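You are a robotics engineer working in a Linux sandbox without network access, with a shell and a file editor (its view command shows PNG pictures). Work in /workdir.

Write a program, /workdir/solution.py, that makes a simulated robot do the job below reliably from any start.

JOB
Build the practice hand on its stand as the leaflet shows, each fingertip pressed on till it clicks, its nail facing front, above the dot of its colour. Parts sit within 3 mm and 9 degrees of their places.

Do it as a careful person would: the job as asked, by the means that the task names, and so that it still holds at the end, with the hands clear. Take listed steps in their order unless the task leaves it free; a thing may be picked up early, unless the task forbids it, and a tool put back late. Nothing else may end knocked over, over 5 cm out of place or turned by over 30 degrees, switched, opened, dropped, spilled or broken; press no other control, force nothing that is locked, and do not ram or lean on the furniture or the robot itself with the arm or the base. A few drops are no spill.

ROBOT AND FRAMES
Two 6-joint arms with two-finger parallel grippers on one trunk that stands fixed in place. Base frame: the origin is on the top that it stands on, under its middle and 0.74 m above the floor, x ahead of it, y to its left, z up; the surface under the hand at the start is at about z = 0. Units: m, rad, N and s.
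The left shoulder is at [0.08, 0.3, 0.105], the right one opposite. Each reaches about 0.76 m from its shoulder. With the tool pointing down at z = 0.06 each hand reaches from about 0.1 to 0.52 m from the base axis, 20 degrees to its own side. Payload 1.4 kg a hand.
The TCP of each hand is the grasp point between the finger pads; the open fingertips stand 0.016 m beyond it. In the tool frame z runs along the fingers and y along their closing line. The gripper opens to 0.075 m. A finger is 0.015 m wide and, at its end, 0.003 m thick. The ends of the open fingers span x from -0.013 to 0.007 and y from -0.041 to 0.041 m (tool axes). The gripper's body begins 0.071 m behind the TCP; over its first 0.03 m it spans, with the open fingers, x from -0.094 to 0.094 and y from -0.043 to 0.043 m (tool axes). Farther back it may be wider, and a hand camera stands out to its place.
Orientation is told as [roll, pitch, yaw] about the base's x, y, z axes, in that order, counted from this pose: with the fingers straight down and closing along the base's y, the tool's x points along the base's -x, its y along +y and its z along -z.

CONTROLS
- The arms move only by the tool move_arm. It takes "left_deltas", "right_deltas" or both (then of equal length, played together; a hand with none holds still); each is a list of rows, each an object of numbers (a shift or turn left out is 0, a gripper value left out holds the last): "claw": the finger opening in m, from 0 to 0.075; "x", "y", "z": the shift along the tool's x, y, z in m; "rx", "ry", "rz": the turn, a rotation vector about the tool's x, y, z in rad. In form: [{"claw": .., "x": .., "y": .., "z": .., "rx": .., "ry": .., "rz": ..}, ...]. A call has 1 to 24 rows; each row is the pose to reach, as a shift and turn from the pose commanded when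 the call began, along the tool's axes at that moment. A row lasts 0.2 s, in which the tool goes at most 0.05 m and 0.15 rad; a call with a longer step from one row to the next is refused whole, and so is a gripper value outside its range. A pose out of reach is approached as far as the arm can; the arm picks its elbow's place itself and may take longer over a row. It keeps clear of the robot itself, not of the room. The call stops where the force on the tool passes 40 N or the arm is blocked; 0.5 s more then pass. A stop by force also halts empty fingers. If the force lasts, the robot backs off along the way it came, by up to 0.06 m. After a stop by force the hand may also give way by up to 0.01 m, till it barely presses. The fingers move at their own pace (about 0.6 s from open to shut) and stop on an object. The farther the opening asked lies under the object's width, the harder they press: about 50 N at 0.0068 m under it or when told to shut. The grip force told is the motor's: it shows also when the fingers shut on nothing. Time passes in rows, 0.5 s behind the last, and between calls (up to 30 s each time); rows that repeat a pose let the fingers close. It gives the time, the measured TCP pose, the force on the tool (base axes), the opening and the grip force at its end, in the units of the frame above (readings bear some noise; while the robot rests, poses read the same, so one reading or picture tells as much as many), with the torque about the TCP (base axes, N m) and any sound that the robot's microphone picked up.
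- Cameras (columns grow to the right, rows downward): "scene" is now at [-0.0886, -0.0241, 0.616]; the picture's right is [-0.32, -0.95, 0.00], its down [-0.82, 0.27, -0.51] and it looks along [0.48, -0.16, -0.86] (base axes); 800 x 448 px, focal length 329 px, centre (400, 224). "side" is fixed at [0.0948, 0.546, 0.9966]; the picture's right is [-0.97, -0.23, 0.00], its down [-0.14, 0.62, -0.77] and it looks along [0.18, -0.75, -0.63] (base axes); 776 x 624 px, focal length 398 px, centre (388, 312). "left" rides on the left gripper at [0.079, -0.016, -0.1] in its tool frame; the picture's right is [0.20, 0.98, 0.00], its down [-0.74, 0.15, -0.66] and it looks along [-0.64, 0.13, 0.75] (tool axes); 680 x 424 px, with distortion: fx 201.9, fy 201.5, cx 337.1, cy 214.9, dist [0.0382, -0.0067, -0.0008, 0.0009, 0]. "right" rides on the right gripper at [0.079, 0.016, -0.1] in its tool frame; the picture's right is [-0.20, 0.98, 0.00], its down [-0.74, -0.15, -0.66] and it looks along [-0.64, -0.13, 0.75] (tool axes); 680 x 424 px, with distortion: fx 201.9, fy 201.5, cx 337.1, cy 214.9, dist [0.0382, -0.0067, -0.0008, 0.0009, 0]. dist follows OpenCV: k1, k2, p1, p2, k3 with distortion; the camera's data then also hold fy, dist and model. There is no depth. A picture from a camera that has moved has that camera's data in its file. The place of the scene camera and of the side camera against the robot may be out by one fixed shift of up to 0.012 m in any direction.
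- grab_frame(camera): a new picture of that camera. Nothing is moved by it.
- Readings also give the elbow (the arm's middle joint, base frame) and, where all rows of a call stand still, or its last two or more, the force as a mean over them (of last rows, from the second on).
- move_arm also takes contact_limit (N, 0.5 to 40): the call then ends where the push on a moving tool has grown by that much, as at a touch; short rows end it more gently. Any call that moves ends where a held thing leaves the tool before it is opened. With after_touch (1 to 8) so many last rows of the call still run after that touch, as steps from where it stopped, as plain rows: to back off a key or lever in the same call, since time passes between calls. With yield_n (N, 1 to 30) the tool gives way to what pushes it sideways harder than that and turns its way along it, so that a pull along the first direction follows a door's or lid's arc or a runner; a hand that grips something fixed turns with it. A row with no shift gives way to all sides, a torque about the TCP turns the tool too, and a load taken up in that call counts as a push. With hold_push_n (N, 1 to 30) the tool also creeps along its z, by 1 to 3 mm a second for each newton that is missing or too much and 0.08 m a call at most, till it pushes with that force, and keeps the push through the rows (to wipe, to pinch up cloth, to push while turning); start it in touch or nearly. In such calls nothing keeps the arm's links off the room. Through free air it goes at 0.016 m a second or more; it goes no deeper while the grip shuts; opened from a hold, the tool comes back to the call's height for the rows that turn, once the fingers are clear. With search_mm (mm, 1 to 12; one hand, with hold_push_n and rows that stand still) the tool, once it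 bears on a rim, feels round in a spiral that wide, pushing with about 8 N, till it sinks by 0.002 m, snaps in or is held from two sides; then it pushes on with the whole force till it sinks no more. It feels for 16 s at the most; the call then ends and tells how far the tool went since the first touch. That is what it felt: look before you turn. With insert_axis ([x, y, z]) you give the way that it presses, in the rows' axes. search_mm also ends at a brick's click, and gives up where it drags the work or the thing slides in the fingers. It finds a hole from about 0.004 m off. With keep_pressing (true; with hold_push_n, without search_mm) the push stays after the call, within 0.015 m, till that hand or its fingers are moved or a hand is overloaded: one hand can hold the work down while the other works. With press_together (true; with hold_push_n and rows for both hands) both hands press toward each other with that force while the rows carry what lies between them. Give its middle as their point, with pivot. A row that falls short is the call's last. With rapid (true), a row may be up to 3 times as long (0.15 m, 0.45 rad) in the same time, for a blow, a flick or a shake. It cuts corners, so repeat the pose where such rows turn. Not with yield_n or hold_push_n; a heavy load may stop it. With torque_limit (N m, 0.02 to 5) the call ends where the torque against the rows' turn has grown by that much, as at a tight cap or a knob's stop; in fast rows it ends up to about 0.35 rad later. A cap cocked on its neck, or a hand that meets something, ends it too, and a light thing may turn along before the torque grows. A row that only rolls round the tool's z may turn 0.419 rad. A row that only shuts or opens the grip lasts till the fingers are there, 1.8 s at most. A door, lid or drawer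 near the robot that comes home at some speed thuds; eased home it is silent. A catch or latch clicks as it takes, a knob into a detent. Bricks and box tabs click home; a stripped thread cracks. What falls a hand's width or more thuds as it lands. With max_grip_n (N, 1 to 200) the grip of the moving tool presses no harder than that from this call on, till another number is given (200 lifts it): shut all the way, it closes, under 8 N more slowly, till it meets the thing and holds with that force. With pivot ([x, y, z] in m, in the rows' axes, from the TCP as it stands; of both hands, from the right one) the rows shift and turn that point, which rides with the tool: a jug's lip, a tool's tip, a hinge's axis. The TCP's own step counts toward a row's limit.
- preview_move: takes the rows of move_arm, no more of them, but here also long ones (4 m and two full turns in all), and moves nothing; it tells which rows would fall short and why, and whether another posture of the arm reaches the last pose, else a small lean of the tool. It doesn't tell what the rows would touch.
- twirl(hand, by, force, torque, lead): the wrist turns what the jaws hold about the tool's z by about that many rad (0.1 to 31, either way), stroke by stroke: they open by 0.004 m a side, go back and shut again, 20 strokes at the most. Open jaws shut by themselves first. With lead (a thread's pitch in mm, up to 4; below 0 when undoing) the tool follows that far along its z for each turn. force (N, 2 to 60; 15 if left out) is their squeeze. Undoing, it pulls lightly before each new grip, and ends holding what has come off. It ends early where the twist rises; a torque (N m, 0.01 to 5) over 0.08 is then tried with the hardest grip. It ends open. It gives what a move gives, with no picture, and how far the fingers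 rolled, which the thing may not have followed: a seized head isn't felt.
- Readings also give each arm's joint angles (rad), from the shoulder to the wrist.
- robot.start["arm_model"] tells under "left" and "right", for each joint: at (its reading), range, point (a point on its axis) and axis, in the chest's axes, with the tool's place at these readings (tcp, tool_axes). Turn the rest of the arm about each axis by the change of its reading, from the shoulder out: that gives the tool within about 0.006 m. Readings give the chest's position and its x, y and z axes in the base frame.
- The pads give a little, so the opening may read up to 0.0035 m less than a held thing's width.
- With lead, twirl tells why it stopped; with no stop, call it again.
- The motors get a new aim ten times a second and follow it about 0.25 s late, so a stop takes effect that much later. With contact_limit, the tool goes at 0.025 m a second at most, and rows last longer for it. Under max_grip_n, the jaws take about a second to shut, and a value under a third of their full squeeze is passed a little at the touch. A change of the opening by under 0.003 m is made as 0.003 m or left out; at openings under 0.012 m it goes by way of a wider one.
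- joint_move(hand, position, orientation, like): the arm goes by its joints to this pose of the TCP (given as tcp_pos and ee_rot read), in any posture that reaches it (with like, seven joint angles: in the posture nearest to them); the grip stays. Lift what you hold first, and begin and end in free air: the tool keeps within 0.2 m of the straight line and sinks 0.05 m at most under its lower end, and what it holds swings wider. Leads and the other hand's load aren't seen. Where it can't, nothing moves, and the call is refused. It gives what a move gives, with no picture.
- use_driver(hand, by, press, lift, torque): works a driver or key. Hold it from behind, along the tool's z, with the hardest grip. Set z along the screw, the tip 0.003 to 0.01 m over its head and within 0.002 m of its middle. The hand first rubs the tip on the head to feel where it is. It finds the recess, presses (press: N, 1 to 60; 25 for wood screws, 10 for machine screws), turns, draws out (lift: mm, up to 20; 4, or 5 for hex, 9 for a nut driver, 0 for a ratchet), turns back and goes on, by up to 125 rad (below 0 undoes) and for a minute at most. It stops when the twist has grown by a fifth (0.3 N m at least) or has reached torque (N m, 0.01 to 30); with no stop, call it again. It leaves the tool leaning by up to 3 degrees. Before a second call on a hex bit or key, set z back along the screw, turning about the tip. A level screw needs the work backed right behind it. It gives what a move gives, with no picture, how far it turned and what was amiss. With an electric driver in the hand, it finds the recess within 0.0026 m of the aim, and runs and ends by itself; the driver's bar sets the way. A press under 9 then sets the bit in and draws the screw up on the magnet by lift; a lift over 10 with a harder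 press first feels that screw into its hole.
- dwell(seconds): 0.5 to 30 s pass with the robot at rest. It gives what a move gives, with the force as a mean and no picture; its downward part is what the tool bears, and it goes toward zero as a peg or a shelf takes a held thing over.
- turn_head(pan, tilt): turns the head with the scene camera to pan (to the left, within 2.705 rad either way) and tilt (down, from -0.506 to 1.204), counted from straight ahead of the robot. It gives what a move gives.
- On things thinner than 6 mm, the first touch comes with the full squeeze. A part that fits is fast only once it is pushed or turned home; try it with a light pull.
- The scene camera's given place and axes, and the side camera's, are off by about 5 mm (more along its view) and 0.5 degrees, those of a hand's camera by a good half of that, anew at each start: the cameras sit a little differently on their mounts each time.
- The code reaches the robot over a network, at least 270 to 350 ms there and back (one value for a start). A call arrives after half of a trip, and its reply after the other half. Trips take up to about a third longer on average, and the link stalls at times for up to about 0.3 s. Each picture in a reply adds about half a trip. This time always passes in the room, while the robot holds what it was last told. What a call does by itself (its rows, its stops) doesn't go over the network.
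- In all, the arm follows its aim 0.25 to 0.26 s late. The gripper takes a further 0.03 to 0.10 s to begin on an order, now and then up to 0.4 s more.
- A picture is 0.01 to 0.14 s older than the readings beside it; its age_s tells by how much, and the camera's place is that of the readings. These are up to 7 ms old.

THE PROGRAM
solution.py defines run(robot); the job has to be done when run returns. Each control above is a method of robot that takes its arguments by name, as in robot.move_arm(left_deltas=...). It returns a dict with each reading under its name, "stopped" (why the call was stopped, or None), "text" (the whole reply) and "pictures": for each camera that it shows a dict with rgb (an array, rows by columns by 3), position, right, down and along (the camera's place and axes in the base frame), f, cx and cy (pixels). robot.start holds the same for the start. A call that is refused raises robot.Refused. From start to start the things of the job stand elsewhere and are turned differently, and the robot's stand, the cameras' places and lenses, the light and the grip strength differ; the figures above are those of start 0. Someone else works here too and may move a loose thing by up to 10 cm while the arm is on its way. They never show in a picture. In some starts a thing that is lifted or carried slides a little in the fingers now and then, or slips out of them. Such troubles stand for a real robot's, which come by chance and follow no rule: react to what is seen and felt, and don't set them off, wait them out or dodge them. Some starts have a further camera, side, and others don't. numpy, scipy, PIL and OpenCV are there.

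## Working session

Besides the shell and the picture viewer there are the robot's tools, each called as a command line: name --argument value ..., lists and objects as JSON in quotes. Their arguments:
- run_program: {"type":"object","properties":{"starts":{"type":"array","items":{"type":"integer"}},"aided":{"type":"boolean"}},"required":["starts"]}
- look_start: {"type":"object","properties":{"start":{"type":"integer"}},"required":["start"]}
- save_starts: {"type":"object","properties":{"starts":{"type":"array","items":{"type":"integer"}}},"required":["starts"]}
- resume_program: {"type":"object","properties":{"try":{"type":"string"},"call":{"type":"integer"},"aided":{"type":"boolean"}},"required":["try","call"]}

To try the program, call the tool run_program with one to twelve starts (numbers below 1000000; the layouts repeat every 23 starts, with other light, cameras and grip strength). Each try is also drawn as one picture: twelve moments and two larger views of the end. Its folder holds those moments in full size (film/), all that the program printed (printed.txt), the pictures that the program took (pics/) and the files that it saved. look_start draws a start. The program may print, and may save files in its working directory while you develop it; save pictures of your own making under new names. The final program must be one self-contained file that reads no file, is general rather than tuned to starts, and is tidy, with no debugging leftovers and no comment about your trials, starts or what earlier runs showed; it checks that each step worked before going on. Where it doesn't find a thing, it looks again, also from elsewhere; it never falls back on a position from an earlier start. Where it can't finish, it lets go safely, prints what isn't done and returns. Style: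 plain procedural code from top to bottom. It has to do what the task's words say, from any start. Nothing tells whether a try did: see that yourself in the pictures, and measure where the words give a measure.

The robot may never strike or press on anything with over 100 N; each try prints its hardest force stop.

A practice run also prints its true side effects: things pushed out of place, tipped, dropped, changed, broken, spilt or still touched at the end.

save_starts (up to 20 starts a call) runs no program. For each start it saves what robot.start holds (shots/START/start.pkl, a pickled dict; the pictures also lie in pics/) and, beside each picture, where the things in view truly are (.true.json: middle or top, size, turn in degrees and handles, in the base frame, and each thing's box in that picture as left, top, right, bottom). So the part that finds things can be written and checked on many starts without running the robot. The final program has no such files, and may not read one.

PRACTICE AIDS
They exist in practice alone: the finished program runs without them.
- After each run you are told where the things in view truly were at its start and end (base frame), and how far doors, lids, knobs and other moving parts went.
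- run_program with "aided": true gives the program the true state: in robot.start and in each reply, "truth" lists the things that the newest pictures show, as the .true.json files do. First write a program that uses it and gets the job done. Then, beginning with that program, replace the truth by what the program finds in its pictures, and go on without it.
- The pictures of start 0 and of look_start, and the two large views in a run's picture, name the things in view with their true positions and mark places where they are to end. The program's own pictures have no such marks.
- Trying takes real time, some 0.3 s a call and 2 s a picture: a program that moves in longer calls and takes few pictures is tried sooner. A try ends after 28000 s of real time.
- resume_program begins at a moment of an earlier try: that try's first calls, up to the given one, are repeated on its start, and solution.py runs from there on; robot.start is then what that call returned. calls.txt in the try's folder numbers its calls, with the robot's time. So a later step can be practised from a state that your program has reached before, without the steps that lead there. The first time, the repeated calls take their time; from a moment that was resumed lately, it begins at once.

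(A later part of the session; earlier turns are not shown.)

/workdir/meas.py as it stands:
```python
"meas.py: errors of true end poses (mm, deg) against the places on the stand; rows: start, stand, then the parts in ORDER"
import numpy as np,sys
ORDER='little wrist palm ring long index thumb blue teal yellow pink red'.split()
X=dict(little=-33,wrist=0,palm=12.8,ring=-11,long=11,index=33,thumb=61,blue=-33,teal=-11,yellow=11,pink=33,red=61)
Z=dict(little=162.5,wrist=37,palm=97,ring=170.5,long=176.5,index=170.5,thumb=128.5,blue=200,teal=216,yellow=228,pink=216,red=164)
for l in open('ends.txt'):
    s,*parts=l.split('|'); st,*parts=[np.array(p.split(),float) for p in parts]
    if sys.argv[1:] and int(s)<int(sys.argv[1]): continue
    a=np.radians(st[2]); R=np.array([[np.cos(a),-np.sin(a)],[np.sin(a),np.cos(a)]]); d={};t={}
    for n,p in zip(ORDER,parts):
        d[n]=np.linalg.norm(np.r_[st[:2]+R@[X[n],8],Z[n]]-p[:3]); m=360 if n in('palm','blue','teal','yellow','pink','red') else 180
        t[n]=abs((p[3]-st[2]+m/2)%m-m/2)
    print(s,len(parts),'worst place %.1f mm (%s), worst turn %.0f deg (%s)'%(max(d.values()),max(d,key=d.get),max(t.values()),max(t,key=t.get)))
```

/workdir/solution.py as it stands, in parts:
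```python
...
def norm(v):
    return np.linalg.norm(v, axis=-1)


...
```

View /workdir/v/ends_056.png

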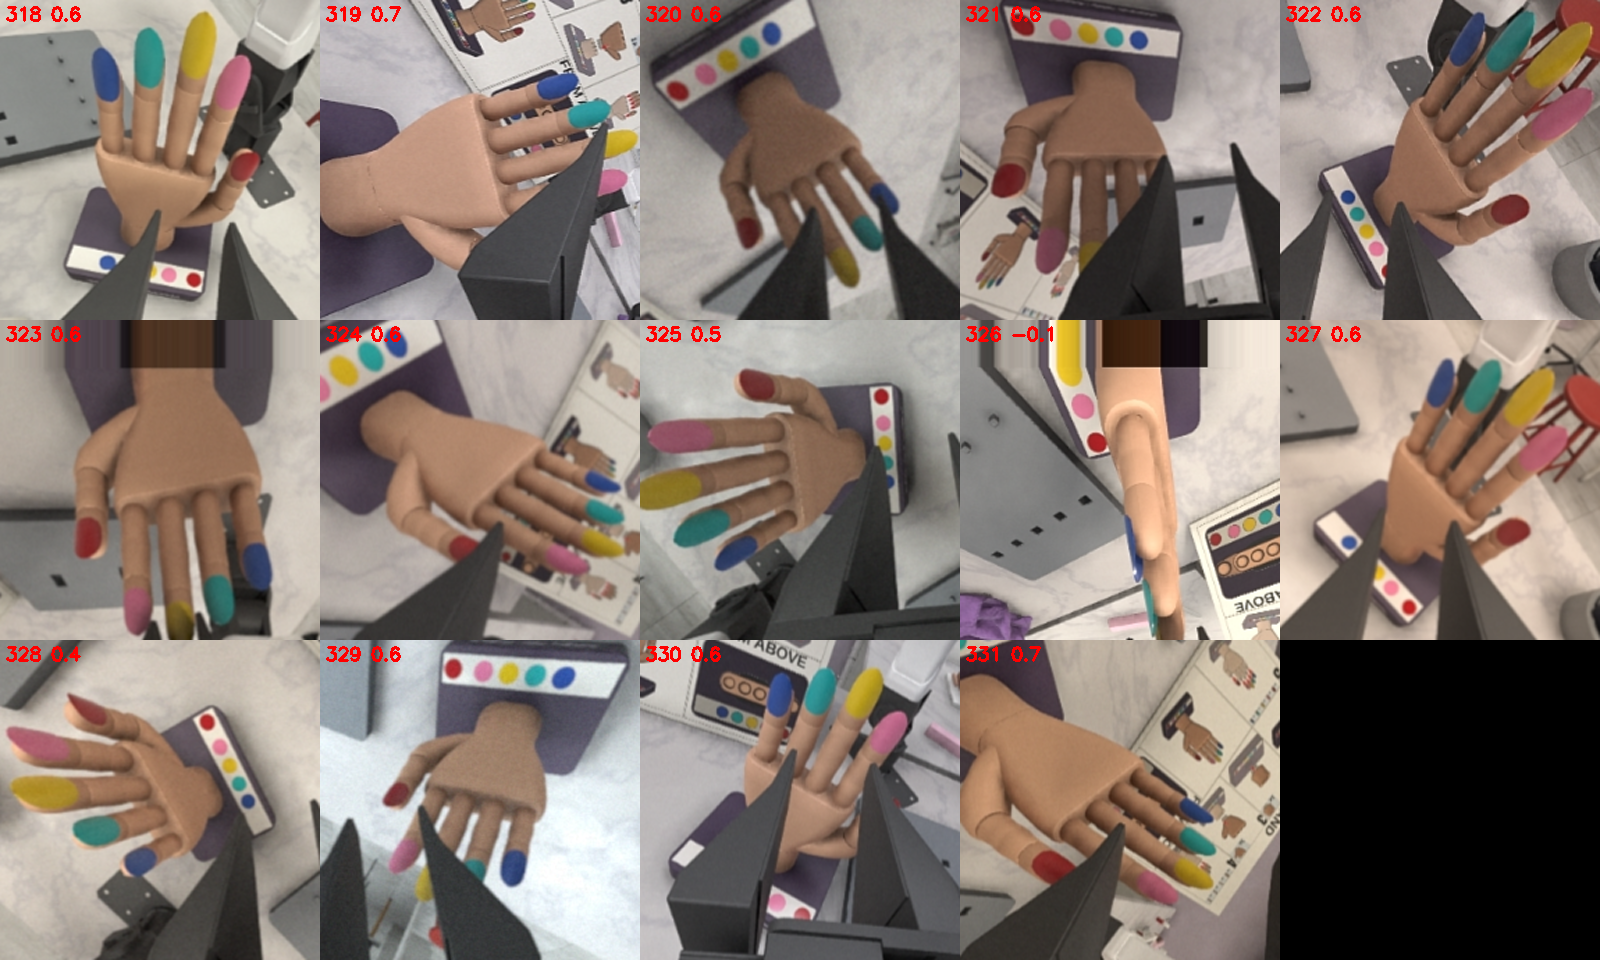

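run_program --starts '[332,333,334,335,336,337,338,339,340]'

```text
start 332: the program ran to its end; ended at 1551 s after 679 calls; force stops 0; side effects: none; picture: runs/058_start332/film.png
truly, at the start (base frame, m): hand stand middle [0.21, -0.188, 0.012], turned 11.0 degrees; practice little finger middle [0.355, -0.375, 0.033], turned -90.0 degrees; wrist piece middle [0.232, 0.195, 0.033], turned -89.0 degrees; palm piece middle [0.214, 0.089, 0.051], turned 125.0 degrees; practice finger middle [0.355, -0.297, 0.041], turned -90.0 degrees; practice long finger middle [0.355, -0.414, 0.047], turned -90.0 degrees; practice finger middle [0.355, -0.453, 0.041], turned -90.0 degrees; practice thumb middle [0.442, -0.35, 0.027], turned 76.0 degrees; blue fingertip middle [0.255, -0.336, 0.034], turned -90.0 degrees; teal fingertip middle [0.255, -0.453, 0.034], turned -90.0 degrees; yellow fingertip middle [0.255, -0.297, 0.034], turned -90.0 degrees; pink fingertip middle [0.242, -0.418, 0.024], turned 22.0 degrees; red fingertip middle [0.255, -0.375, 0.034], turned -90.0 degrees; palm holder middle [0.287, 0.196, 0.01], turned -89.0 degrees; purple t-shirt middle [0.449, -0.706, 0.046], its own corners (two of the hem, then the upper outer ends) [[0.547, -0.749, 0.002], [0.515, -0.73, 0.002], [0.545, -0.667, 0.031], [0.544, -0.68, 0.004]], the middle of its top edge [0.39, -0.685, 0.079], 12% lying open; finger holder middle [0.305, -0.375, 0.012], turned -90.0 degrees
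truly, at the end (base frame, m): hand stand middle [0.21, -0.188, 0.012], turned 11.0 degrees; practice little finger middle [0.175, -0.186, 0.163], turned 11.0 degrees; wrist piece middle [0.208, -0.18, 0.037], turned -169.0 degrees; palm piece middle [0.221, -0.178, 0.097], turned 11.0 degrees; practice finger middle [0.197, -0.182, 0.171], turned -169.0 degrees; practice long finger middle [0.219, -0.178, 0.177], turned 11.0 degrees; practice finger middle [0.24, -0.173, 0.171], turned 11.0 degrees; practice thumb middle [0.267, -0.168, 0.129], turned 11.0 degrees; blue fingertip middle [0.175, -0.186, 0.2], turned 13.0 degrees; teal fingertip middle [0.197, -0.183, 0.216], turned 12.0 degrees; yellow fingertip middle [0.219, -0.178, 0.228], turned 11.0 degrees; pink fingertip middle [0.24, -0.174, 0.217], turned 13.0 degrees; red fingertip middle [0.267, -0.168, 0.165], turned 9.0 degrees; purple t-shirt middle [0.449, -0.706, 0.046], its own corners (two of the hem, then the upper outer ends) [[0.547, -0.749, 0.002], [0.515, -0.73, 0.002], [0.545, -0.667, 0.031], [0.544, -0.68, 0.004]], the middle of its top edge [0.39, -0.685, 0.079], 12% lying open
truly, parts that move: nail drill bit turns from 0 (shut) to 360 (open) degrees: -0 at the start, -0 to -0 on the way, -0 at the end
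The practice hand is built.

start 333: the program ran to its end; ended at 2045 s after 927 calls; force stops 0; side effects: none; picture: runs/058_start333/film.png
truly, at the start (base frame, m): hand stand middle [0.208, 0.058, 0.012], turned 32.0 degrees; practice little finger middle [0.305, -0.225, 0.033], turned -90.0 degrees; palm piece middle [0.324, 0.306, 0.055], turned -81.0 degrees; practice finger middle [0.305, -0.147, 0.041], turned -90.0 degrees; practice long finger middle [0.305, -0.264, 0.047], turned -90.0 degrees; practice finger middle [0.305, -0.303, 0.041], turned -90.0 degrees; practice thumb middle [0.39, -0.184, 0.027], turned 150.0 degrees; blue fingertip middle [0.205, -0.186, 0.034], turned -90.0 degrees; teal fingertip middle [0.219, -0.317, 0.024], turned -82.0 degrees; yellow fingertip middle [0.205, -0.147, 0.034], turned -90.0 degrees; pink fingertip middle [0.205, -0.264, 0.034], turned -90.0 degrees; red fingertip middle [0.205, -0.225, 0.034], turned -90.0 degrees; palm holder middle [0.274, 0.299, 0.01], turned -81.0 degrees; practice hand leaflet middle [0.525, 0.14, 0.133], turned -90.0 degrees; finger holder middle [0.255, -0.225, 0.012], turned -90.0 degrees; buffer block middle [0.608, -0.3, 0.023], turned -110.0 degrees
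truly, at the end (base frame, m): hand stand middle [0.15, 0.072, 0.012], turned 33.0 degrees; practice little finger middle [0.119, 0.06, 0.163], turned 33.0 degrees; wrist piece middle [0.146, 0.078, 0.037], turned -147.0 degrees; palm piece middle [0.157, 0.085, 0.097], turned 33.0 degrees; practice finger middle [0.137, 0.072, 0.171], turned -147.0 degrees; practice long finger middle [0.156, 0.084, 0.177], turned -147.0 degrees; practice finger middle [0.174, 0.096, 0.171], turned 34.0 degrees; practice thumb middle [0.197, 0.111, 0.129], turned -146.0 degrees; blue fingertip middle [0.119, 0.059, 0.201], turned 33.0 degrees; teal fingertip middle [0.137, 0.072, 0.217], turned 40.0 degrees; yellow fingertip middle [0.156, 0.084, 0.229], turned 36.0 degrees; pink fingertip middle [0.174, 0.095, 0.216], turned 37.0 degrees; red fingertip middle [0.197, 0.111, 0.165], turned 34.0 degrees; purple t-shirt middle [0.399, -0.556, 0.046], its own corners (two of the hem, then the upper outer ends) [[0.497, -0.599, 0.002], [0.465, -0.58, 0.002], [0.495, -0.517, 0.031], [0.494, -0.53, 0.004]], the middle of its top edge [0.34, -0.535, 0.079], 12% lying open
Trouble in work: the stand is not where it was.
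Trouble in work: the red tip does not click.
Trouble in work: the red tip does not click.
The practice hand is built.

start 334: the program ran to its end; ended at 2775 s after 1061 calls; force stops 0; side effects: none; picture: runs/058_start334/film.png
truly, at the start (base frame, m): hand stand middle [0.408, -0.252, 0.012], turned 24.0 degrees; practice little finger middle [0.12, -0.127, 0.033], turned 135.0 degrees; wrist piece middle [0.618, -0.407, 0.033], turned 165.0 degrees; palm piece middle [0.591, -0.508, 0.055], turned 165.0 degrees; practice finger middle [0.175, -0.182, 0.041], turned 135.0 degrees; practice long finger middle [0.093, -0.1, 0.047], turned 135.0 degrees; practice finger middle [0.065, -0.072, 0.041], turned 135.0 degrees; practice thumb middle [0.04, -0.169, 0.027], turned -23.0 degrees; blue fingertip middle [0.219, -0.084, 0.034], turned 135.0 degrees; teal fingertip middle [0.136, -0.001, 0.034], turned 135.0 degrees; yellow fingertip middle [0.246, -0.111, 0.034], turned 135.0 degrees; pink fingertip middle [0.164, -0.029, 0.034], turned 135.0 degrees; red fingertip middle [0.191, -0.056, 0.034], turned 135.0 degrees; practice hand leaflet middle [0.299, -0.567, 0.133], turned 138.0 degrees; palm holder middle [0.604, -0.46, 0.01], turned 165.0 degrees; finger holder middle [0.156, -0.092, 0.012], turned 135.0 degrees
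truly, at the end (base frame, m): hand stand middle [0.408, -0.252, 0.012], turned 24.0 degrees; practice little finger middle [0.373, -0.258, 0.163], turned 25.0 degrees; wrist piece middle [0.404, -0.245, 0.037], turned -156.0 degrees; palm piece middle [0.415, -0.239, 0.097], turned 25.0 degrees; practice finger middle [0.393, -0.249, 0.171], turned -157.0 degrees; practice long finger middle [0.414, -0.24, 0.177], turned 25.0 degrees; practice finger middle [0.433, -0.231, 0.171], turned 25.0 degrees; practice thumb middle [0.459, -0.219, 0.129], turned 25.0 degrees; blue fingertip middle [0.374, -0.258, 0.201], turned 24.0 degrees; teal fingertip middle [0.394, -0.249, 0.217], turned 27.0 degrees; yellow fingertip middle [0.415, -0.239, 0.229], turned 25.0 degrees; pink fingertip middle [0.433, -0.231, 0.216], turned 23.0 degrees; red fingertip middle [0.459, -0.219, 0.166], turned 25.0 degrees; practice hand leaflet middle [0.299, -0.567, 0.133], turned 138.0 degrees
Trouble in work: the move was stopped (it fell short).
Trouble in work: the move was stopped (it fell short).
Trouble in work: the move was stopped (it fell short).
Trouble in work: the move was stopped (it fell short).
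Trouble in work: the move was stopped (it fell short).
Trouble in work: the blue tip is not where it was.
The practice hand is built.

start 335: the program ran to its end; ended at 1390 s after 608 calls; force stops 0; side effects: none; picture: runs/058_start335/film.png
truly, at the start (base frame, m): hand stand middle [0.246, -0.188, 0.012], turned 2.0 degrees; practice little finger middle [0.367, -0.47, 0.033], turned -85.0 degrees; wrist piece middle [0.24, 0.125, 0.033], turned -88.0 degrees; palm piece middle [0.345, 0.127, 0.055], turned -88.0 degrees; practice finger middle [0.36, -0.392, 0.041], turned -85.0 degrees; practice long finger middle [0.37, -0.509, 0.047], turned -85.0 degrees; practice finger middle [0.373, -0.548, 0.041], turned -85.0 degrees; practice thumb middle [0.137, -0.565, 0.01], turned -84.0 degrees; blue fingertip middle [0.264, -0.44, 0.034], turned -85.0 degrees; teal fingertip middle [0.273, -0.556, 0.034], turned -85.0 degrees; yellow fingertip middle [0.274, -0.407, 0.024], turned -21.0 degrees; pink fingertip middle [0.27, -0.517, 0.034], turned -85.0 degrees; red fingertip middle [0.267, -0.478, 0.034], turned -85.0 degrees; palm holder middle [0.295, 0.126, 0.01], turned -88.0 degrees; finger holder middle [0.317, -0.474, 0.012], turned -85.0 degrees; panel holder middle [0.23, -0.645, -0.202], turned -90.0 degrees
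truly, at the end (base frame, m): hand stand middle [0.246, -0.188, 0.012], turned 2.0 degrees; practice little finger middle [0.212, -0.18, 0.163], turned 2.0 degrees; wrist piece middle [0.245, -0.179, 0.037], turned -178.0 degrees; palm piece middle [0.258, -0.179, 0.097], turned 2.0 degrees; practice finger middle [0.234, -0.179, 0.171], turned 2.0 degrees; practice long finger middle [0.256, -0.178, 0.177], turned 3.0 degrees; practice finger middle [0.278, -0.178, 0.171], turned 2.0 degrees; practice thumb middle [0.306, -0.177, 0.129], turned -178.0 degrees; blue fingertip middle [0.212, -0.181, 0.2], turned 3.0 degrees; teal fingertip middle [0.234, -0.18, 0.217], turned 2.0 degrees; yellow fingertip middle [0.256, -0.179, 0.228], turned 3.0 degrees; pink fingertip middle [0.278, -0.178, 0.216], turned 1.0 degrees; red fingertip middle [0.306, -0.177, 0.164], turned -1.0 degrees; finger holder middle [0.317, -0.474, 0.012], turned -85.0 degrees
truly, parts that move: nail drill bit turns from 0 (shut) to 360 (open) degrees: -0 at the start, -0 to -0 on the way, -0 at the end
The practice hand is built.

start 336: the program ran to its end; ended at 1963 s after 834 calls; force stops 0; side effects: none; picture: runs/058_start336/film.png
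truly, at the start (base frame, m): hand stand middle [0.344, -0.221, 0.012], turned -107.0 degrees; practice little finger middle [0.115, -0.126, 0.033], turned 137.0 degrees; wrist piece middle [0.539, -0.296, 0.029], turned 163.0 degrees; palm piece middle [0.484, -0.458, 0.051], turned -69.0 degrees; practice finger middle [0.172, -0.179, 0.041], turned 137.0 degrees; practice long finger middle [0.087, -0.099, 0.047], turned 137.0 degrees; practice finger middle [0.059, -0.072, 0.041], turned 137.0 degrees; practice thumb middle [0.161, -0.25, 0.027], turned -92.0 degrees; blue fingertip middle [0.213, -0.079, 0.034], turned 137.0 degrees; teal fingertip middle [0.134, 0.011, 0.024], turned 61.0 degrees; yellow fingertip middle [0.241, -0.106, 0.034], turned 137.0 degrees; pink fingertip middle [0.156, -0.026, 0.034], turned 137.0 degrees; red fingertip middle [0.184, -0.052, 0.034], turned 137.0 degrees; palm holder middle [0.594, -0.507, 0.01], turned 125.0 degrees; practice hand leaflet middle [0.276, -0.59, 0.133], turned 133.0 degrees; warmer tray middle [0.435, -0.223, -0.204], turned 135.0 degrees
truly, at the end (base frame, m): hand stand middle [0.344, -0.221, 0.012], turned -107.0 degrees; practice little finger middle [0.361, -0.192, 0.163], turned 72.0 degrees; wrist piece middle [0.352, -0.223, 0.037], turned -108.0 degrees; palm piece middle [0.347, -0.235, 0.097], turned -108.0 degrees; practice finger middle [0.354, -0.212, 0.171], turned 72.0 degrees; practice long finger middle [0.348, -0.233, 0.177], turned 72.0 degrees; practice finger middle [0.341, -0.254, 0.171], turned 72.0 degrees; practice thumb middle [0.332, -0.281, 0.129], turned 72.0 degrees; blue fingertip middle [0.361, -0.191, 0.201], turned -104.0 degrees; teal fingertip middle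 [0.354, -0.212, 0.217], turned -106.0 degrees; yellow fingertip middle [0.347, -0.233, 0.228], turned -106.0 degrees; pink fingertip middle [0.341, -0.254, 0.216], turned -105.0 degrees; red fingertip middle [0.332, -0.281, 0.165], turned -103.0 degrees; practice hand leaflet middle [0.276, -0.59, 0.133], turned 133.0 degrees
Trouble in work: there is no room for the gripper as it now holds the blue tip.
Trouble in bring: there is no room for the gripper as it now holds the blue tip.
Trouble in bring: the blue tip does not come down.
The practice hand is built.

start 337: the program ran to its end; ended at 1330 s after 596 calls; force stops 0; side effects: none; picture: runs/058_start337/film.png
truly, at the start (base frame, m): hand stand middle [0.347, -0.246, 0.012], turned -31.0 degrees; practice little finger middle [0.12, -0.127, 0.033], turned 135.0 degrees; wrist piece middle [0.661, -0.376, 0.031], turned 99.0 degrees; palm piece middle [0.517, -0.506, 0.055], turned 146.0 degrees; practice finger middle [0.175, -0.182, 0.041], turned 135.0 degrees; practice long finger middle [0.093, -0.1, 0.047], turned 135.0 degrees; practice finger middle [0.065, -0.072, 0.041], turned 135.0 degrees; practice thumb middle [0.163, 0.076, 0.027], turned 44.0 degrees; blue fingertip middle [0.219, -0.084, 0.034], turned 135.0 degrees; teal fingertip middle [0.136, -0.001, 0.034], turned 135.0 degrees; yellow fingertip middle [0.246, -0.111, 0.034], turned 135.0 degrees; pink fingertip middle [0.164, -0.029, 0.034], turned 135.0 degrees; red fingertip middle [0.191, -0.056, 0.034], turned 135.0 degrees; palm holder middle [0.546, -0.466, 0.01], turned 146.0 degrees; practice hand leaflet middle [0.255, -0.565, 0.133], turned 135.0 degrees; wax warmer middle [0.521, -0.203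, -0.156], turned 135.0 degrees
truly, at the end (base frame, m): hand stand middle [0.347, -0.246, 0.012], turned -31.0 degrees; practice little finger middle [0.322, -0.222, 0.163], turned 149.0 degrees; wrist piece middle [0.35, -0.239, 0.037], turned 149.0 degrees; palm piece middle [0.361, -0.245, 0.097], turned -31.0 degrees; practice finger middle [0.341, -0.233, 0.171], turned 149.0 degrees; practice long finger middle [0.36, -0.244, 0.177], turned -31.0 degrees; practice finger middle [0.378, -0.256, 0.171], turned -31.0 degrees; practice thumb middle [0.403, -0.27, 0.129], turned -31.0 degrees; blue fingertip middle [0.322, -0.222, 0.2], turned -29.0 degrees; teal fingertip middle [0.341, -0.233, 0.216], turned -32.0 degrees; yellow fingertip middle [0.359, -0.244, 0.228], turned -30.0 degrees; pink fingertip middle [0.379, -0.256, 0.217], turned -32.0 degrees; red fingertip middle [0.402, -0.27, 0.164], turned -34.0 degrees; practice hand leaflet middle [0.255, -0.565, 0.133], turned 135.0 degrees
The practice hand is built.

start 338: the program ran to its end; ended at 1919 s after 835 calls; force stops 0; side effects: none; picture: runs/058_start338/film.png
truly, at the start (base frame, m): hand stand middle [0.428, -0.238, 0.012], turned -159.0 degrees; practice little finger middle [0.113, -0.124, 0.033], turned 137.0 degrees; wrist piece middle [0.637, -0.324, 0.019], turned 103.0 degrees; palm piece middle [0.476, -0.489, 0.055], turned 137.0 degrees; practice finger middle [0.17, -0.177, 0.041], turned 137.0 degrees; practice long finger middle [0.084, -0.098, 0.047], turned 137.0 degrees; practice finger middle [0.055, -0.072, 0.041], turned 137.0 degrees; practice thumb middle [0.141, -0.151, 0.031], turned 137.0 degrees; blue fingertip middle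 [0.209, -0.077, 0.034], turned 137.0 degrees; teal fingertip middle [0.123, 0.002, 0.034], turned 137.0 degrees; yellow fingertip middle [0.238, -0.104, 0.034], turned 137.0 degrees; pink fingertip middle [0.152, -0.024, 0.034], turned 137.0 degrees; red fingertip middle [0.181, -0.051, 0.034], turned 137.0 degrees; palm holder middle [0.51, -0.453, 0.01], turned 137.0 degrees; practice hand leaflet middle [0.255, -0.541, 0.133], turned 136.0 degrees; finger holder middle [0.147, -0.088, 0.012], turned 137.0 degrees
truly, at the end (base frame, m): hand stand middle [0.429, -0.238, 0.012], turned -159.0 degrees; practice little finger middle [0.462, -0.233, 0.163], turned 21.0 degrees; wrist piece middle [0.431, -0.245, 0.037], turned 21.0 degrees; palm piece middle [0.419, -0.25, 0.097], turned -159.0 degrees; practice finger middle [0.442, -0.241, 0.171], turned -159.0 degrees; practice long finger middle [0.421, -0.249, 0.177], turned 21.0 degrees; practice finger middle [0.401, -0.257, 0.171], turned 21.0 degrees; practice thumb middle [0.375, -0.266, 0.129], turned 21.0 degrees; blue fingertip middle [0.462, -0.233, 0.2], turned -158.0 degrees; teal fingertip middle [0.442, -0.241, 0.216], turned -157.0 degrees; yellow fingertip middle [0.421, -0.249, 0.228], turned -158.0 degrees; pink fingertip middle [0.401, -0.256, 0.217], turned -160.0 degrees; red fingertip middle [0.375, -0.266, 0.164], turned -158.0 degrees; practice hand leaflet middle [0.255, -0.541, 0.133], turned 136.0 degrees
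Trouble in work: the red tip does not click.
Trouble in work: the red tip does not come down.
Trouble in bring: the red tip does not come down.
The practice hand is built.

start 339: the program ran to its end; ended at 2766 s after 1038 calls; force stops 0; side effects: none; picture: runs/058_start339/film.png
truly, at the start (base frame, m): hand stand middle [0.403, -0.253, 0.012], turned 156.0 degrees; practice little finger middle [0.12, -0.127, 0.033], turned 135.0 degrees; wrist piece middle [0.604, -0.438, 0.033], turned 139.0 degrees; palm piece middle [0.535, -0.517, 0.055], turned 139.0 degrees; practice finger middle [0.175, -0.182, 0.041], turned 135.0 degrees; practice long finger middle [0.093, -0.1, 0.047], turned 135.0 degrees; practice finger middle [0.065, -0.072, 0.041], turned 135.0 degrees; practice thumb middle [0.058, -0.147, 0.026], turned 167.0 degrees; blue fingertip middle [0.228, -0.074, 0.024], turned -157.0 degrees; teal fingertip middle [0.136, -0.001, 0.034], turned 135.0 degrees; yellow fingertip middle [0.275, -0.114, 0.024], turned 90.0 degrees; pink fingertip middle [0.164, -0.029, 0.034], turned 135.0 degrees; red fingertip middle [0.191, -0.056, 0.034], turned 135.0 degrees; palm holder middle [0.568, -0.48, 0.01], turned 139.0 degrees; practice hand leaflet middle [0.266, -0.583, 0.133], turned 141.0 degrees; finger holder middle [0.156, -0.092, 0.012], turned 135.0 degrees
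truly, at the end (base frame, m): hand stand middle [0.403, -0.253, 0.012], turned 156.0 degrees; practice little finger middle [0.43, -0.273, 0.163], turned -25.0 degrees; wrist piece middle [0.4, -0.26, 0.037], turned 156.0 degrees; palm piece middle [0.388, -0.255, 0.097], turned 157.0 degrees; practice finger middle [0.41, -0.265, 0.171], turned 157.0 degrees; practice long finger middle [0.39, -0.256, 0.177], turned -23.0 degrees; practice finger middle [0.369, -0.247, 0.171], turned -23.0 degrees; practice thumb middle [0.344, -0.236, 0.129], turned -23.0 degrees; blue fingertip middle [0.43, -0.273, 0.201], turned 153.0 degrees; teal fingertip middle [0.41, -0.265, 0.217], turned 160.0 degrees; yellow fingertip middle [0.39, -0.255, 0.228], turned 153.0 degrees; pink fingertip middle [0.37, -0.247, 0.217], turned 156.0 degrees; red fingertip middle [0.344, -0.236, 0.165], turned 157.0 degrees; practice hand leaflet middle [0.266, -0.583, 0.133], turned 141.0 degrees
Trouble in work: the move was stopped (it fell short).
Trouble in work: the move was stopped (it fell short).
Trouble in work: the move was stopped (it fell short).
Trouble in work: there is no room for the gripper as it now holds the thumb.
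Trouble in work: the blue tip does not click.
The practice hand is built.

start 340: the program ran to its end; ended at 1296 s after 593 calls; force stops 0; side effects: none; picture: runs/058_start340/film.png
truly, at the start (base frame, m): hand stand middle [0.435, -0.219, 0.012], turned 3.0 degrees; practice little finger middle [0.12, -0.127, 0.033], turned 135.0 degrees; wrist piece middle [0.644, -0.414, 0.033], turned 125.0 degrees; palm piece middle [0.558, -0.474, 0.055], turned 125.0 degrees; practice finger middle [0.175, -0.182, 0.041], turned 135.0 degrees; practice long finger middle [0.093, -0.1, 0.047], turned 135.0 degrees; practice finger middle [0.065, -0.072, 0.041], turned 135.0 degrees; practice thumb middle [0.321, -0.069, 0.027], turned 62.0 degrees; blue fingertip middle [0.219, -0.084, 0.034], turned 135.0 degrees; teal fingertip middle [0.136, -0.001, 0.034], turned 135.0 degrees; yellow fingertip middle [0.246, -0.111, 0.034], turned 135.0 degrees; pink fingertip middle [0.164, -0.029, 0.034], turned 135.0 degrees; red fingertip middle [0.194, -0.043, 0.026], turned -81.0 degrees; practice hand leaflet middle [0.319, -0.517, 0.133], turned 135.0 degrees; palm holder middle [0.6, -0.445, 0.01], turned 125.0 degrees; finger holder middle [0.156, -0.092, 0.012], turned 135.0 degrees
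truly, at the end (base frame, m): hand stand middle [0.435, -0.219, 0.012], turned 3.0 degrees; practice little finger middle [0.4, -0.213, 0.163], turned 3.0 degrees; wrist piece middle [0.434, -0.211, 0.037], turned -177.0 degrees; palm piece middle [0.446, -0.211, 0.097], turned 3.0 degrees; practice finger middle [0.422, -0.212, 0.171], turned 4.0 degrees; practice long finger middle [0.444, -0.21, 0.177], turned 4.0 degrees; practice finger middle [0.466, -0.21, 0.171], turned 4.0 degrees; practice thumb middle [0.494, -0.208, 0.129], turned 3.0 degrees; teal fingertip middle [0.422, -0.213, 0.216], turned 1.0 degrees; yellow fingertip middle [0.444, -0.211, 0.228], turned 2.0 degrees; pink fingertip middle [0.466, -0.21, 0.216], turned 1.0 degrees; red fingertip middle [0.494, -0.208, 0.165], turned 3.0 degrees; practice hand leaflet middle [0.319, -0.517, 0.133], turned 135.0 degrees
The practice hand is built.
```

```bash
cd /workdir && cat >> ends.txt <<'E'
332|210 -188 11|175 -186 163 11|208 -180 37 -169|221 -178 97 11|197 -182 171 -169|219 -178 177 11|240 -173 171 11|267 -168 129 11|175 -186 200 13|197 -183 216 12|219 -178 228 11|240 -174 217 13|267 -168 165 9
333|150 72 33|119 60 163 33|146 78 37 -147|157 85 97 33|137 72 171 -147|156 84 177 -147|174 96 171 34|197 111 129 -146|119 59 201 33|137 72 217 40|156 84 229 36|174 95 216 37|197 111 165 34
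334|408 -252 24|373 -258 163 25|404 -245 37 -156|415 -239 97 25|393 -249 171 -157|414 -240 177 25|433 -231 171 25|459 -219 129 25|374 -258 201 24|394 -249 217 27|415 -239 229 25|433 -231 216 23|459 -219 166 25
335|246 -188 2|212 -180 163 2|245 -179 37 -178|258 -179 97 2|234 -179 171 2|256 -178 177 3|278 -178 171 2|306 -177 129 -178|212 -181 200 3|234 -180 217 2|256 -179 228 3|278 -178 216 1|306 -177 164 -1
336|344 -221 -107|361 -192 163 72|352 -223 37 -108|347 -235 97 -108|354 -212 171 72|348 -233 177 72|341 -254 171 72|332 -281 129 72|361 -191 201 -104|354 -212 217 -106|347 -233 228 -106|341 -254 216 -105|332 -281 165 -103
337|347 -246 -31|322 -222 163 149|350 -239 37 149|361 -245 97 -31|341 -233 171 149|360 -244 177 -31|378 -256 171 -31|403 -270 129 -31|322 -222 200 -29|341 -233 216 -32|359 -244 228 -30|379 -256 217 -32|402 -270 164 -34
338|429 -238 -159|462 -233 163 21|431 -245 37 21|419 -250 97 -159|442 -241 171 -159|421 -249 177 21|401 -257 171 21|375 -266 129 21|462 -233 200 -158|442 -241 216 -157|421 -249 228 -158|401 -256 217 -160|375 -266 164 -158
339|403 -253 156|430 -273 163 -25|400 -260 37 156|388 -255 97 157|410 -265 171 157|390 -256 177 -23|369 -247 171 -23|344 -236 129 -23|430 -273 201 153|410 -265 217 160|390 -255 228 153|370 -247 217 156|344 -236 165 157
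340|435 -219 3|400 -213 163 3|434 -211 37 -177|446 -211 97 3|422 -212 171 4|444 -210 177 4|466 -210 171 4|494 -208 129 3|nan nan nan nan|422 -213 216 1|444 -211 228 2|466 -210 216 1|494 -208 165 3
E
python3 meas.py 332
cat > endv.py <<'E'
import cv2,glob,json,sys,numpy as np
ends={l.split('|')[0]:np.array(l.split('|')[1].split(),float) for l in open('ends.txt')}
rows=[]
for s in sys.argv[1:]:
    d=sorted(glob.glob('runs/*_start'+s))[-1]; x,y,a=ends[s]; c=np.array([x,y,160])/1000; ims=[]
    for f in sorted(glob.glob(d+'/pics/*.json'),key=lambda f:int(f.split('/')[-1].split('_')[0]))[-4:]:
        j=json.load(open(f)); im=cv2.imread(f[:-4]+'png'); q=np.array([j['right'],j['down'],j['along']])@(c-j['position'])
        u,v=j['cx']+j['f']*q[0]/q[2],j['cy']+j['f']*q[1]/q[2]
        im=cv2.resize(cv2.getRectSubPix(im,(200,200),(float(u),float(v))),(400,400),interpolation=cv2.INTER_CUBIC)
        cv2.putText(im,s,(5,20),0,.6,(0,0,255),2); ims.append(im)
    rows.append(np.hstack(ims))
cv2.imwrite('v/endv.png',np.vstack(rows))
E
python3 endv.py 334 340
```

```text
332 12 worst place 1.8 mm (red), worst turn 2 deg (blue)
333 12 worst place 2.3 mm (blue), worst turn 7 deg (teal)
334 12 worst place 2.6 mm (red), worst turn 3 deg (teal)
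335 12 worst place 1.8 mm (long), worst turn 3 deg (red)
336 12 worst place 2.2 mm (red), worst turn 4 deg (red)
337 12 worst place 1.7 mm (yellow), worst turn 3 deg (red)
338 12 worst place 1.6 mm (pink), worst turn 2 deg (teal)
339 12 worst place 1.2 mm (blue), worst turn 4 deg (teal)
340 12 worst place 2.1 mm (teal), worst turn 2 deg (teal)
```

View /workdir/v/endv.png

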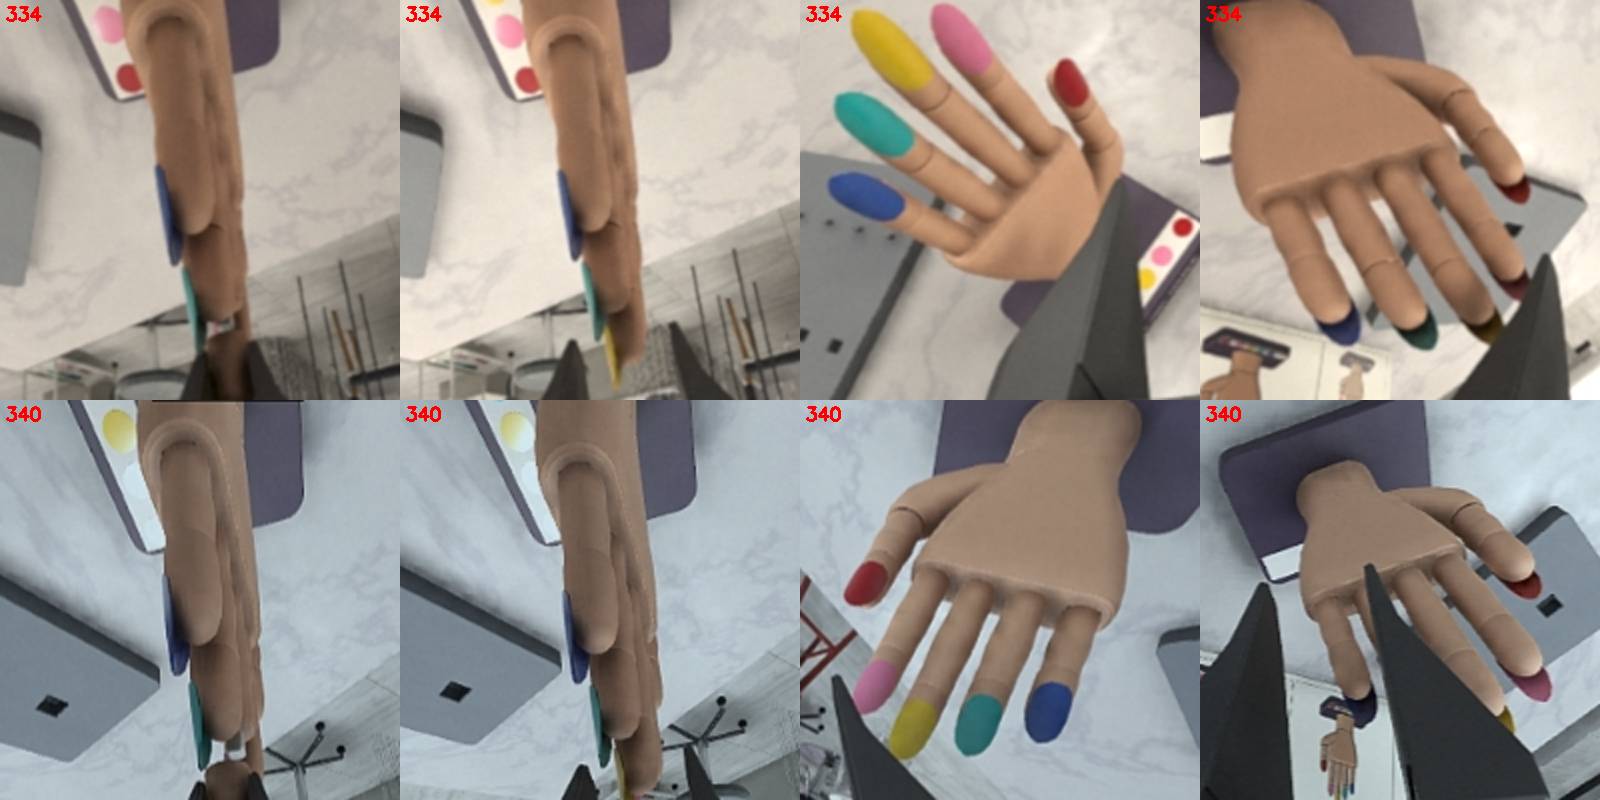

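```bash
cd /workdir && python3 - <<'E'
import numpy as np
np.set_printoptions(precision=2,suppress=True,linewidth=200)
ORDER='little wrist palm ring long index thumb blue teal yellow pink red'.split()
X=dict(little=-33,wrist=0,palm=12.8,ring=-11,long=11,index=33,thumb=61,blue=-33,teal=-11,yellow=11,pink=33,red=61)
Z=dict(little=162.5,wrist=37,palm=97,ring=170.5,long=176.5,index=170.5,thumb=128.5,blue=200,teal=216,yellow=228,pink=216,red=164)
E={n:[] for n in ORDER}
for l in open('ends.txt'):
    s,*parts=l.split('|'); st,*parts=[np.array(p.split(),float) for p in parts]
    a=np.radians(st[2]); R=np.array([[np.cos(a),-np.sin(a)],[np.sin(a),np.cos(a)]])
    for n,p in zip(ORDER,parts):
        m=360 if n in('palm','blue','teal','yellow','pink','red') else 180
        E[n].append(np.r_[R.T@(p[:2]-st[:2])-[X[n],8],p[2]-Z[n],(p[3]-st[2]+m/2)%m-m/2])
for n in ORDER:
    e=np.array(E[n]); print('%-7s'%n,len(e),'mean',np.nanmean(e,0),'sd',np.nanstd(e,0),'max',np.nanmax(abs(e),0))
E
grep -n "clicks" solution.py | cut -c1-200; grep -h -B3 -A3 "snap" runs/055_start316/log.txt | cut -c1-160 | head -40
```

```text
little  38 mean [-0.57 -0.04  0.5  -0.11] sd [0.59 0.8  0.   0.64] max [1.64 1.96 0.5  1.  ]
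wrist   38 mean [-0.27 -0.01  0.   -0.08] sd [0.45 0.46 0.   0.58] max [1.03 1.03 0.   1.  ]
palm    38 mean [-0.32 -0.08  0.    0.05] sd [0.51 0.67 0.   0.69] max [1.4  1.58 0.   1.  ]
ring    38 mean [-0.6   0.08  0.5  -0.13] sd [0.61 0.73 0.   0.86] max [2.03 1.51 0.5  3.  ]
long    38 mean [-0.52 -0.02  0.5   0.08] sd [0.59 0.82 0.   0.74] max [1.86 1.64 0.5  1.  ]
index   38 mean [-0.63  0.03  0.5   0.13] sd [0.65 0.78 0.   0.73] max [1.87 1.56 0.5  2.  ]
thumb   38 mean [-0.6  -0.06  0.5   0.18] sd [0.55 0.91 0.   0.76] max [1.57 1.94 0.5  2.  ]
blue    38 mean [-0.52 -0.28  0.38  0.05] sd [0.43 0.83 0.48 1.87] max [1.5  2.02 1.   5.  ]
teal    38 mean [-0.54 -0.34  0.32  0.79] sd [0.57 0.69 0.46 1.82] max [1.67 1.47 1.   7.  ]
yellow  38 mean [-0.38 -0.29  0.21  0.32] sd [0.6  0.78 0.41 1.96] max [1.74 1.7  1.   5.  ]
pink    38 mean [-0.64 -0.32  0.32  0.32] sd [0.58 0.76 0.46 1.84] max [1.9  1.78 1.   6.  ]
red     38 mean [-0.66 -0.28  0.63  0.18] sd [0.57 0.82 0.53 2.02] max [1.57 1.93 2.   6.  ]
5:into its socket under sight and, if it is a tip, pressed till it clicks. After any trouble the table is surveyed again.
551:               random=np.random.default_rng(0), clicks=0, placed=set(), done=set(), surveys=0, tried=[], rounds=[])
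565:    job['clicks'] += any(line.startswith('heard') and ('snap' in line or 'click' in line)
2046:    arm.update(holds=name, clicks=job['clicks'], grip=grip,
2201:    """Press a tip on till it clicks, and push back sideways as the hand begins to lean."""
2202:    (on, seat), clicks = SEATS[name], job['arms'][hand]['clicks']
2205:        if job['clicks'] == clicks and now[2] > -0.008:
2209:    require(job['clicks'] > clicks, f'the {name} does not click')
   push -1.3 15.5N : 1.9 0.7 0.6 -5.7 7.4 1.2 F 1 2 18 gap 17.6
   push -1.4 17N : 2.0 0.4 0.6 -5.9 7.5 1.2 F -2 2 18 gap 17.6
   push -1.4 18.5N : 2.3 -0.0 -0.3 -8.2 5.6 1.8 F -1 3 20 gap 17.6
   ! call 416 move_arm None ['heard: snap']
   push -2.3 20N : 2.7 0.0 -2.6 -7.7 2.8 2.8 F -3 2 19 gap 17.6
  look 100 let_go? leae 31 sta 77 palh 95 wri 75 thu 69 ind 60 redi 34 
RESULT red tip SEAT True 0.1 0.2 0.0 -3.6 3.9 -4.0 cpu 178 call 420
--
   push 3.9 20N : 0.7 -0.5 5.6 -7.9 13.5 45.5 F 2 -0 18 gap 15.0
   push 3.6 21.5N : 1.5 -0.3 4.9 -5.4 11.8 44.8 F 1 1 20 gap 15.0
   push 2.9 23N : 1.5 -0.2 4.3 -7.5 10.6 44.7 F 2 0 22 gap 15.0
   ! call 466 move_arm None ['heard: snap']
   push 2.3 24.5N : 1.1 0.8 0.9 0.3 6.5 44.4 F 1 1 22 gap 15.0
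  look 111 let_go? pal 78 thu 74 ind 65 lonf 59 rinf 76 lite 52 redi 46 teat 67 
RESULT teal tip SEAT True -0.1 -0.0 0.1 6.3 12.9 9.2 cpu 198 call 470
--
   push 3.2 18.5N : 0.9 0.1 4.9 -6.8 12.4 38.2 F 1 1 19 gap 15.0
   push 2.9 20N : 1.9 0.5 3.7 -5.1 7.8 38.8 F 2 2 21 gap 15.0
   push 1.7 21.5N : 2.2 0.5 3.6 -5.5 6.9 39.8 F 2 2 23 gap 15.0
   ! call 516 move_arm None ['heard: snap']
   push 1.6 23N : 1.8 1.4 1.5 0.1 9.2 37.2 F 2 2 23 gap 15.0
  look 122 let_go? finr 93 pal 79 thu 79 ind 80 lonf 63 rinf 74 lite 57 redi 47 pint 56 teat 58 
RESULT pink tip SEAT True 0.0 -0.0 0.1 5.3 1.8 8.2 cpu 202 call 520
--
   push 3.0 15.5N : 0.6 -0.1 4.5 -8.1 12.8 14.4 F 2 -3 17 gap 14.7
   push 2.5 17N : 0.2 0.4 4.6 -10.0 16.9 11.5 F 3 -3 20 gap 14.7
   push 2.6 18.5N : 0.2 0.3 4.6 -10.0 17.2 13.6 F 1 -2 19 gap 14.7
   ! call 591 move_arm None ['heard: snap']
   push 2.6 20N : 0.4 1.5 2.7 0.8 18.1 11.7 F 0 0 18 gap 14.7
  look 139 let_go? pal 62 ind 68 lonf 72 rinf 64 lite 52 redi 47 pint 69 yelw 73 teat 73 
RESULT yellow tip SEAT True -0.1 0.0 0.1 4.4 3.1 5.1 cpu 208 call 595
--
   push 3.3 8N : -1.3 -0.6 5.0 -6.1 17.6 26.7 F 3 -1 9 gap 14.1
   push 3.0 9.5N : -0.1 -0.0 4.4 -4.1 11.4 26.2 F 3 -1 10 gap 14.1
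   push 2.4 11N : 0.4 -0.1 4.2 -4.4 9.1 25.9 F 3 -1 12 gap 14.1
   ! call 732 move_arm None ['heard: snap']
   push 2.2 12.5N : 1.2 0.3 1.5 -0.3 3.8 24.7 F 4 -2 14 gap 14.1
  look 157 let_go? pal 68 thu 83 ind 71 lonf 73 rinf 79 lite 77 redi 53 pint 72 yelw 72 teat 65 blut 56 
RESULT blue tip SEAT True -0.0 0.0 0.2 5.4 -6.8 -2.0 cpu 245 call 736
```

```bash
cd /workdir && ls v pics | grep -i -E "leaf|lf" | head; grep -n "def on_leaflet" -A6 solution.py; python3 - <<'E'
import cv2,glob,json,numpy as np
best=[]
for s,c,yaw in (('057_start324',[.283,-.591,.133],143),('057_start329',[.267,-.554,.133],144),('058_start340',[.319,-.517,.133],135),('056_start323',[.525,.14,.133],-90),('058_start333',[.525,.14,.133],-90),('057_start330',[.303,-.547,.133],141),('056_start319',[.242,-.549,.133],141),('056_start318',[.513,.013,.133],-93)):
    a=np.radians(yaw); n=np.array([np.sin(a),-np.cos(a),.4]); n/=np.linalg.norm(n)
    for f in glob.glob(f'runs/{s}/pics/*.json'):
        j=json.load(open(f)); d=np.array(c)-j['position']; r=np.linalg.norm(d); q=np.array([j['right'],j['down'],j['along']])@d
        if q[2]>0 and abs(q[0]/q[2])<.6 and abs(q[1]/q[2])<.45 and -d@n/r>.8: best.append((j['f']*(-d@n/r)/r,f))
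best.sort(reverse=True); print(best[:4])
cv2.imwrite('v/leaf_again.png',cv2.resize(cv2.imread(best[0][1][:-4]+'png'),None,fx=2.2,fy=2.2,interpolation=cv2.INTER_CUBIC))
E
```

```text
475:def on_leaflet(points):
476-    """Points of the sheet (x, height) on its leaning board; its drawn dots lie where the stand has its own."""
477-    return np.c_[points[:, 0], 0.528 * points[:, 1] - 0.040, points[:, 1]]
478-
479-
480-def leaflet_shape():
481-    marks = [(colour, WHITE, on_leaflet(ring(0, 8, 7, 7, x, 7)), 0)
[(np.float64(594.938093560087), 'runs/057_start330/pics/065_right.json'), (np.float64(459.67560085731435), 'runs/056_start323/pics/505_left.json'), (np.float64(448.29492326308423), 'runs/056_start319/pics/317_right.json'), (np.float64(446.669668475338), 'runs/056_start319/pics/322_right.json')]
```

View /workdir/v/leaf_again.png

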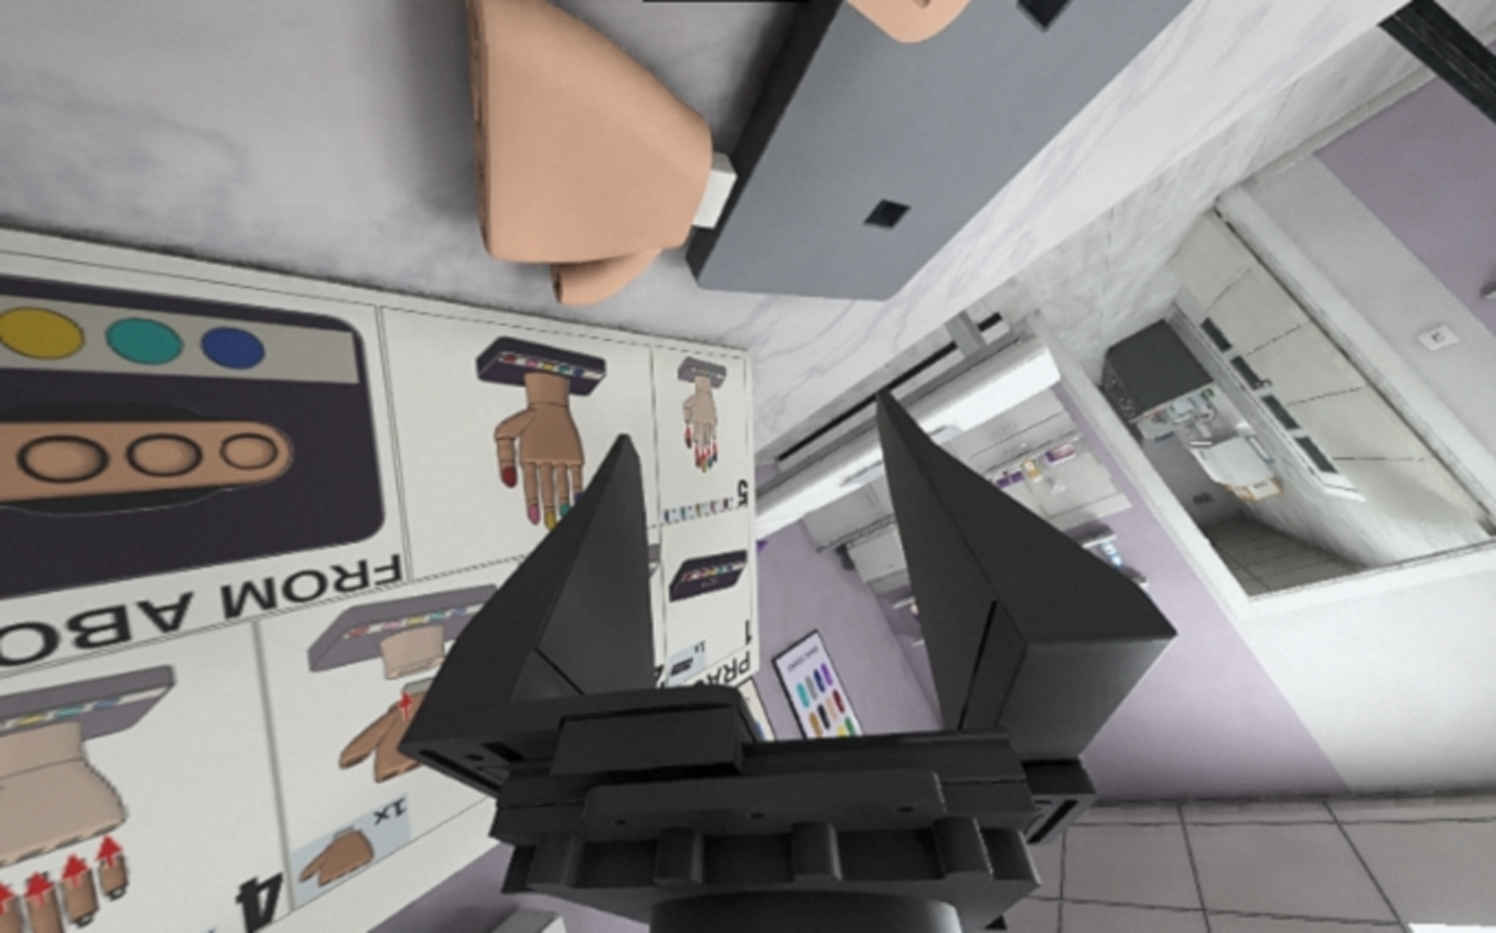

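```bash
cd /workdir && for d in runs/056_start318 runs/057_start331 runs/058_start340; do cmp solution.py $d/solution.py && echo "same as $d"; done; python3 -m py_compile solution.py && head -22 solution.py; grep -c "" runs/05[678]_*/printed.txt | sed 's/runs.//; s/.printed.txt//' | tr '\n' ' '
```

```text
same as runs/056_start318
same as runs/057_start331
same as runs/058_start340
"""Build the practice hand on its stand.

The hand cameras survey the table. Outlines of the things are fitted to each picture in one filter, which also learns
how far the arms' readings are off. Each part is then taken, taken anew where its grip does not suit its place, put
into its socket under sight and, if it is a tip, pressed till it clicks. After any trouble the table is surveyed again.
"""
from copy import deepcopy
from itertools import product

import cv2
import numpy as np
from scipy import ndimage
from scipy.spatial import ConvexHull
from scipy.spatial.transform import Rotation

MM = 0.001
DEG = np.pi / 180
EX, EY, EZ = np.eye(3)


# ---------------------------------------------------------------- poses

056_start318:1 056_start319:2 056_start320:1 056_start321:3 056_start322:1 056_start323:2 057_start324:1 057_start325:1 057_start326:2 057_start327:3 057_start328:1 057_start329:3 057_start330:1 057_start331:1 058_start332:1 058_start333:4 058_start334:7 058_start335:1 058_start336:4 058_start337:1 058_start338:4 058_start339:6 058_start340:1 
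```

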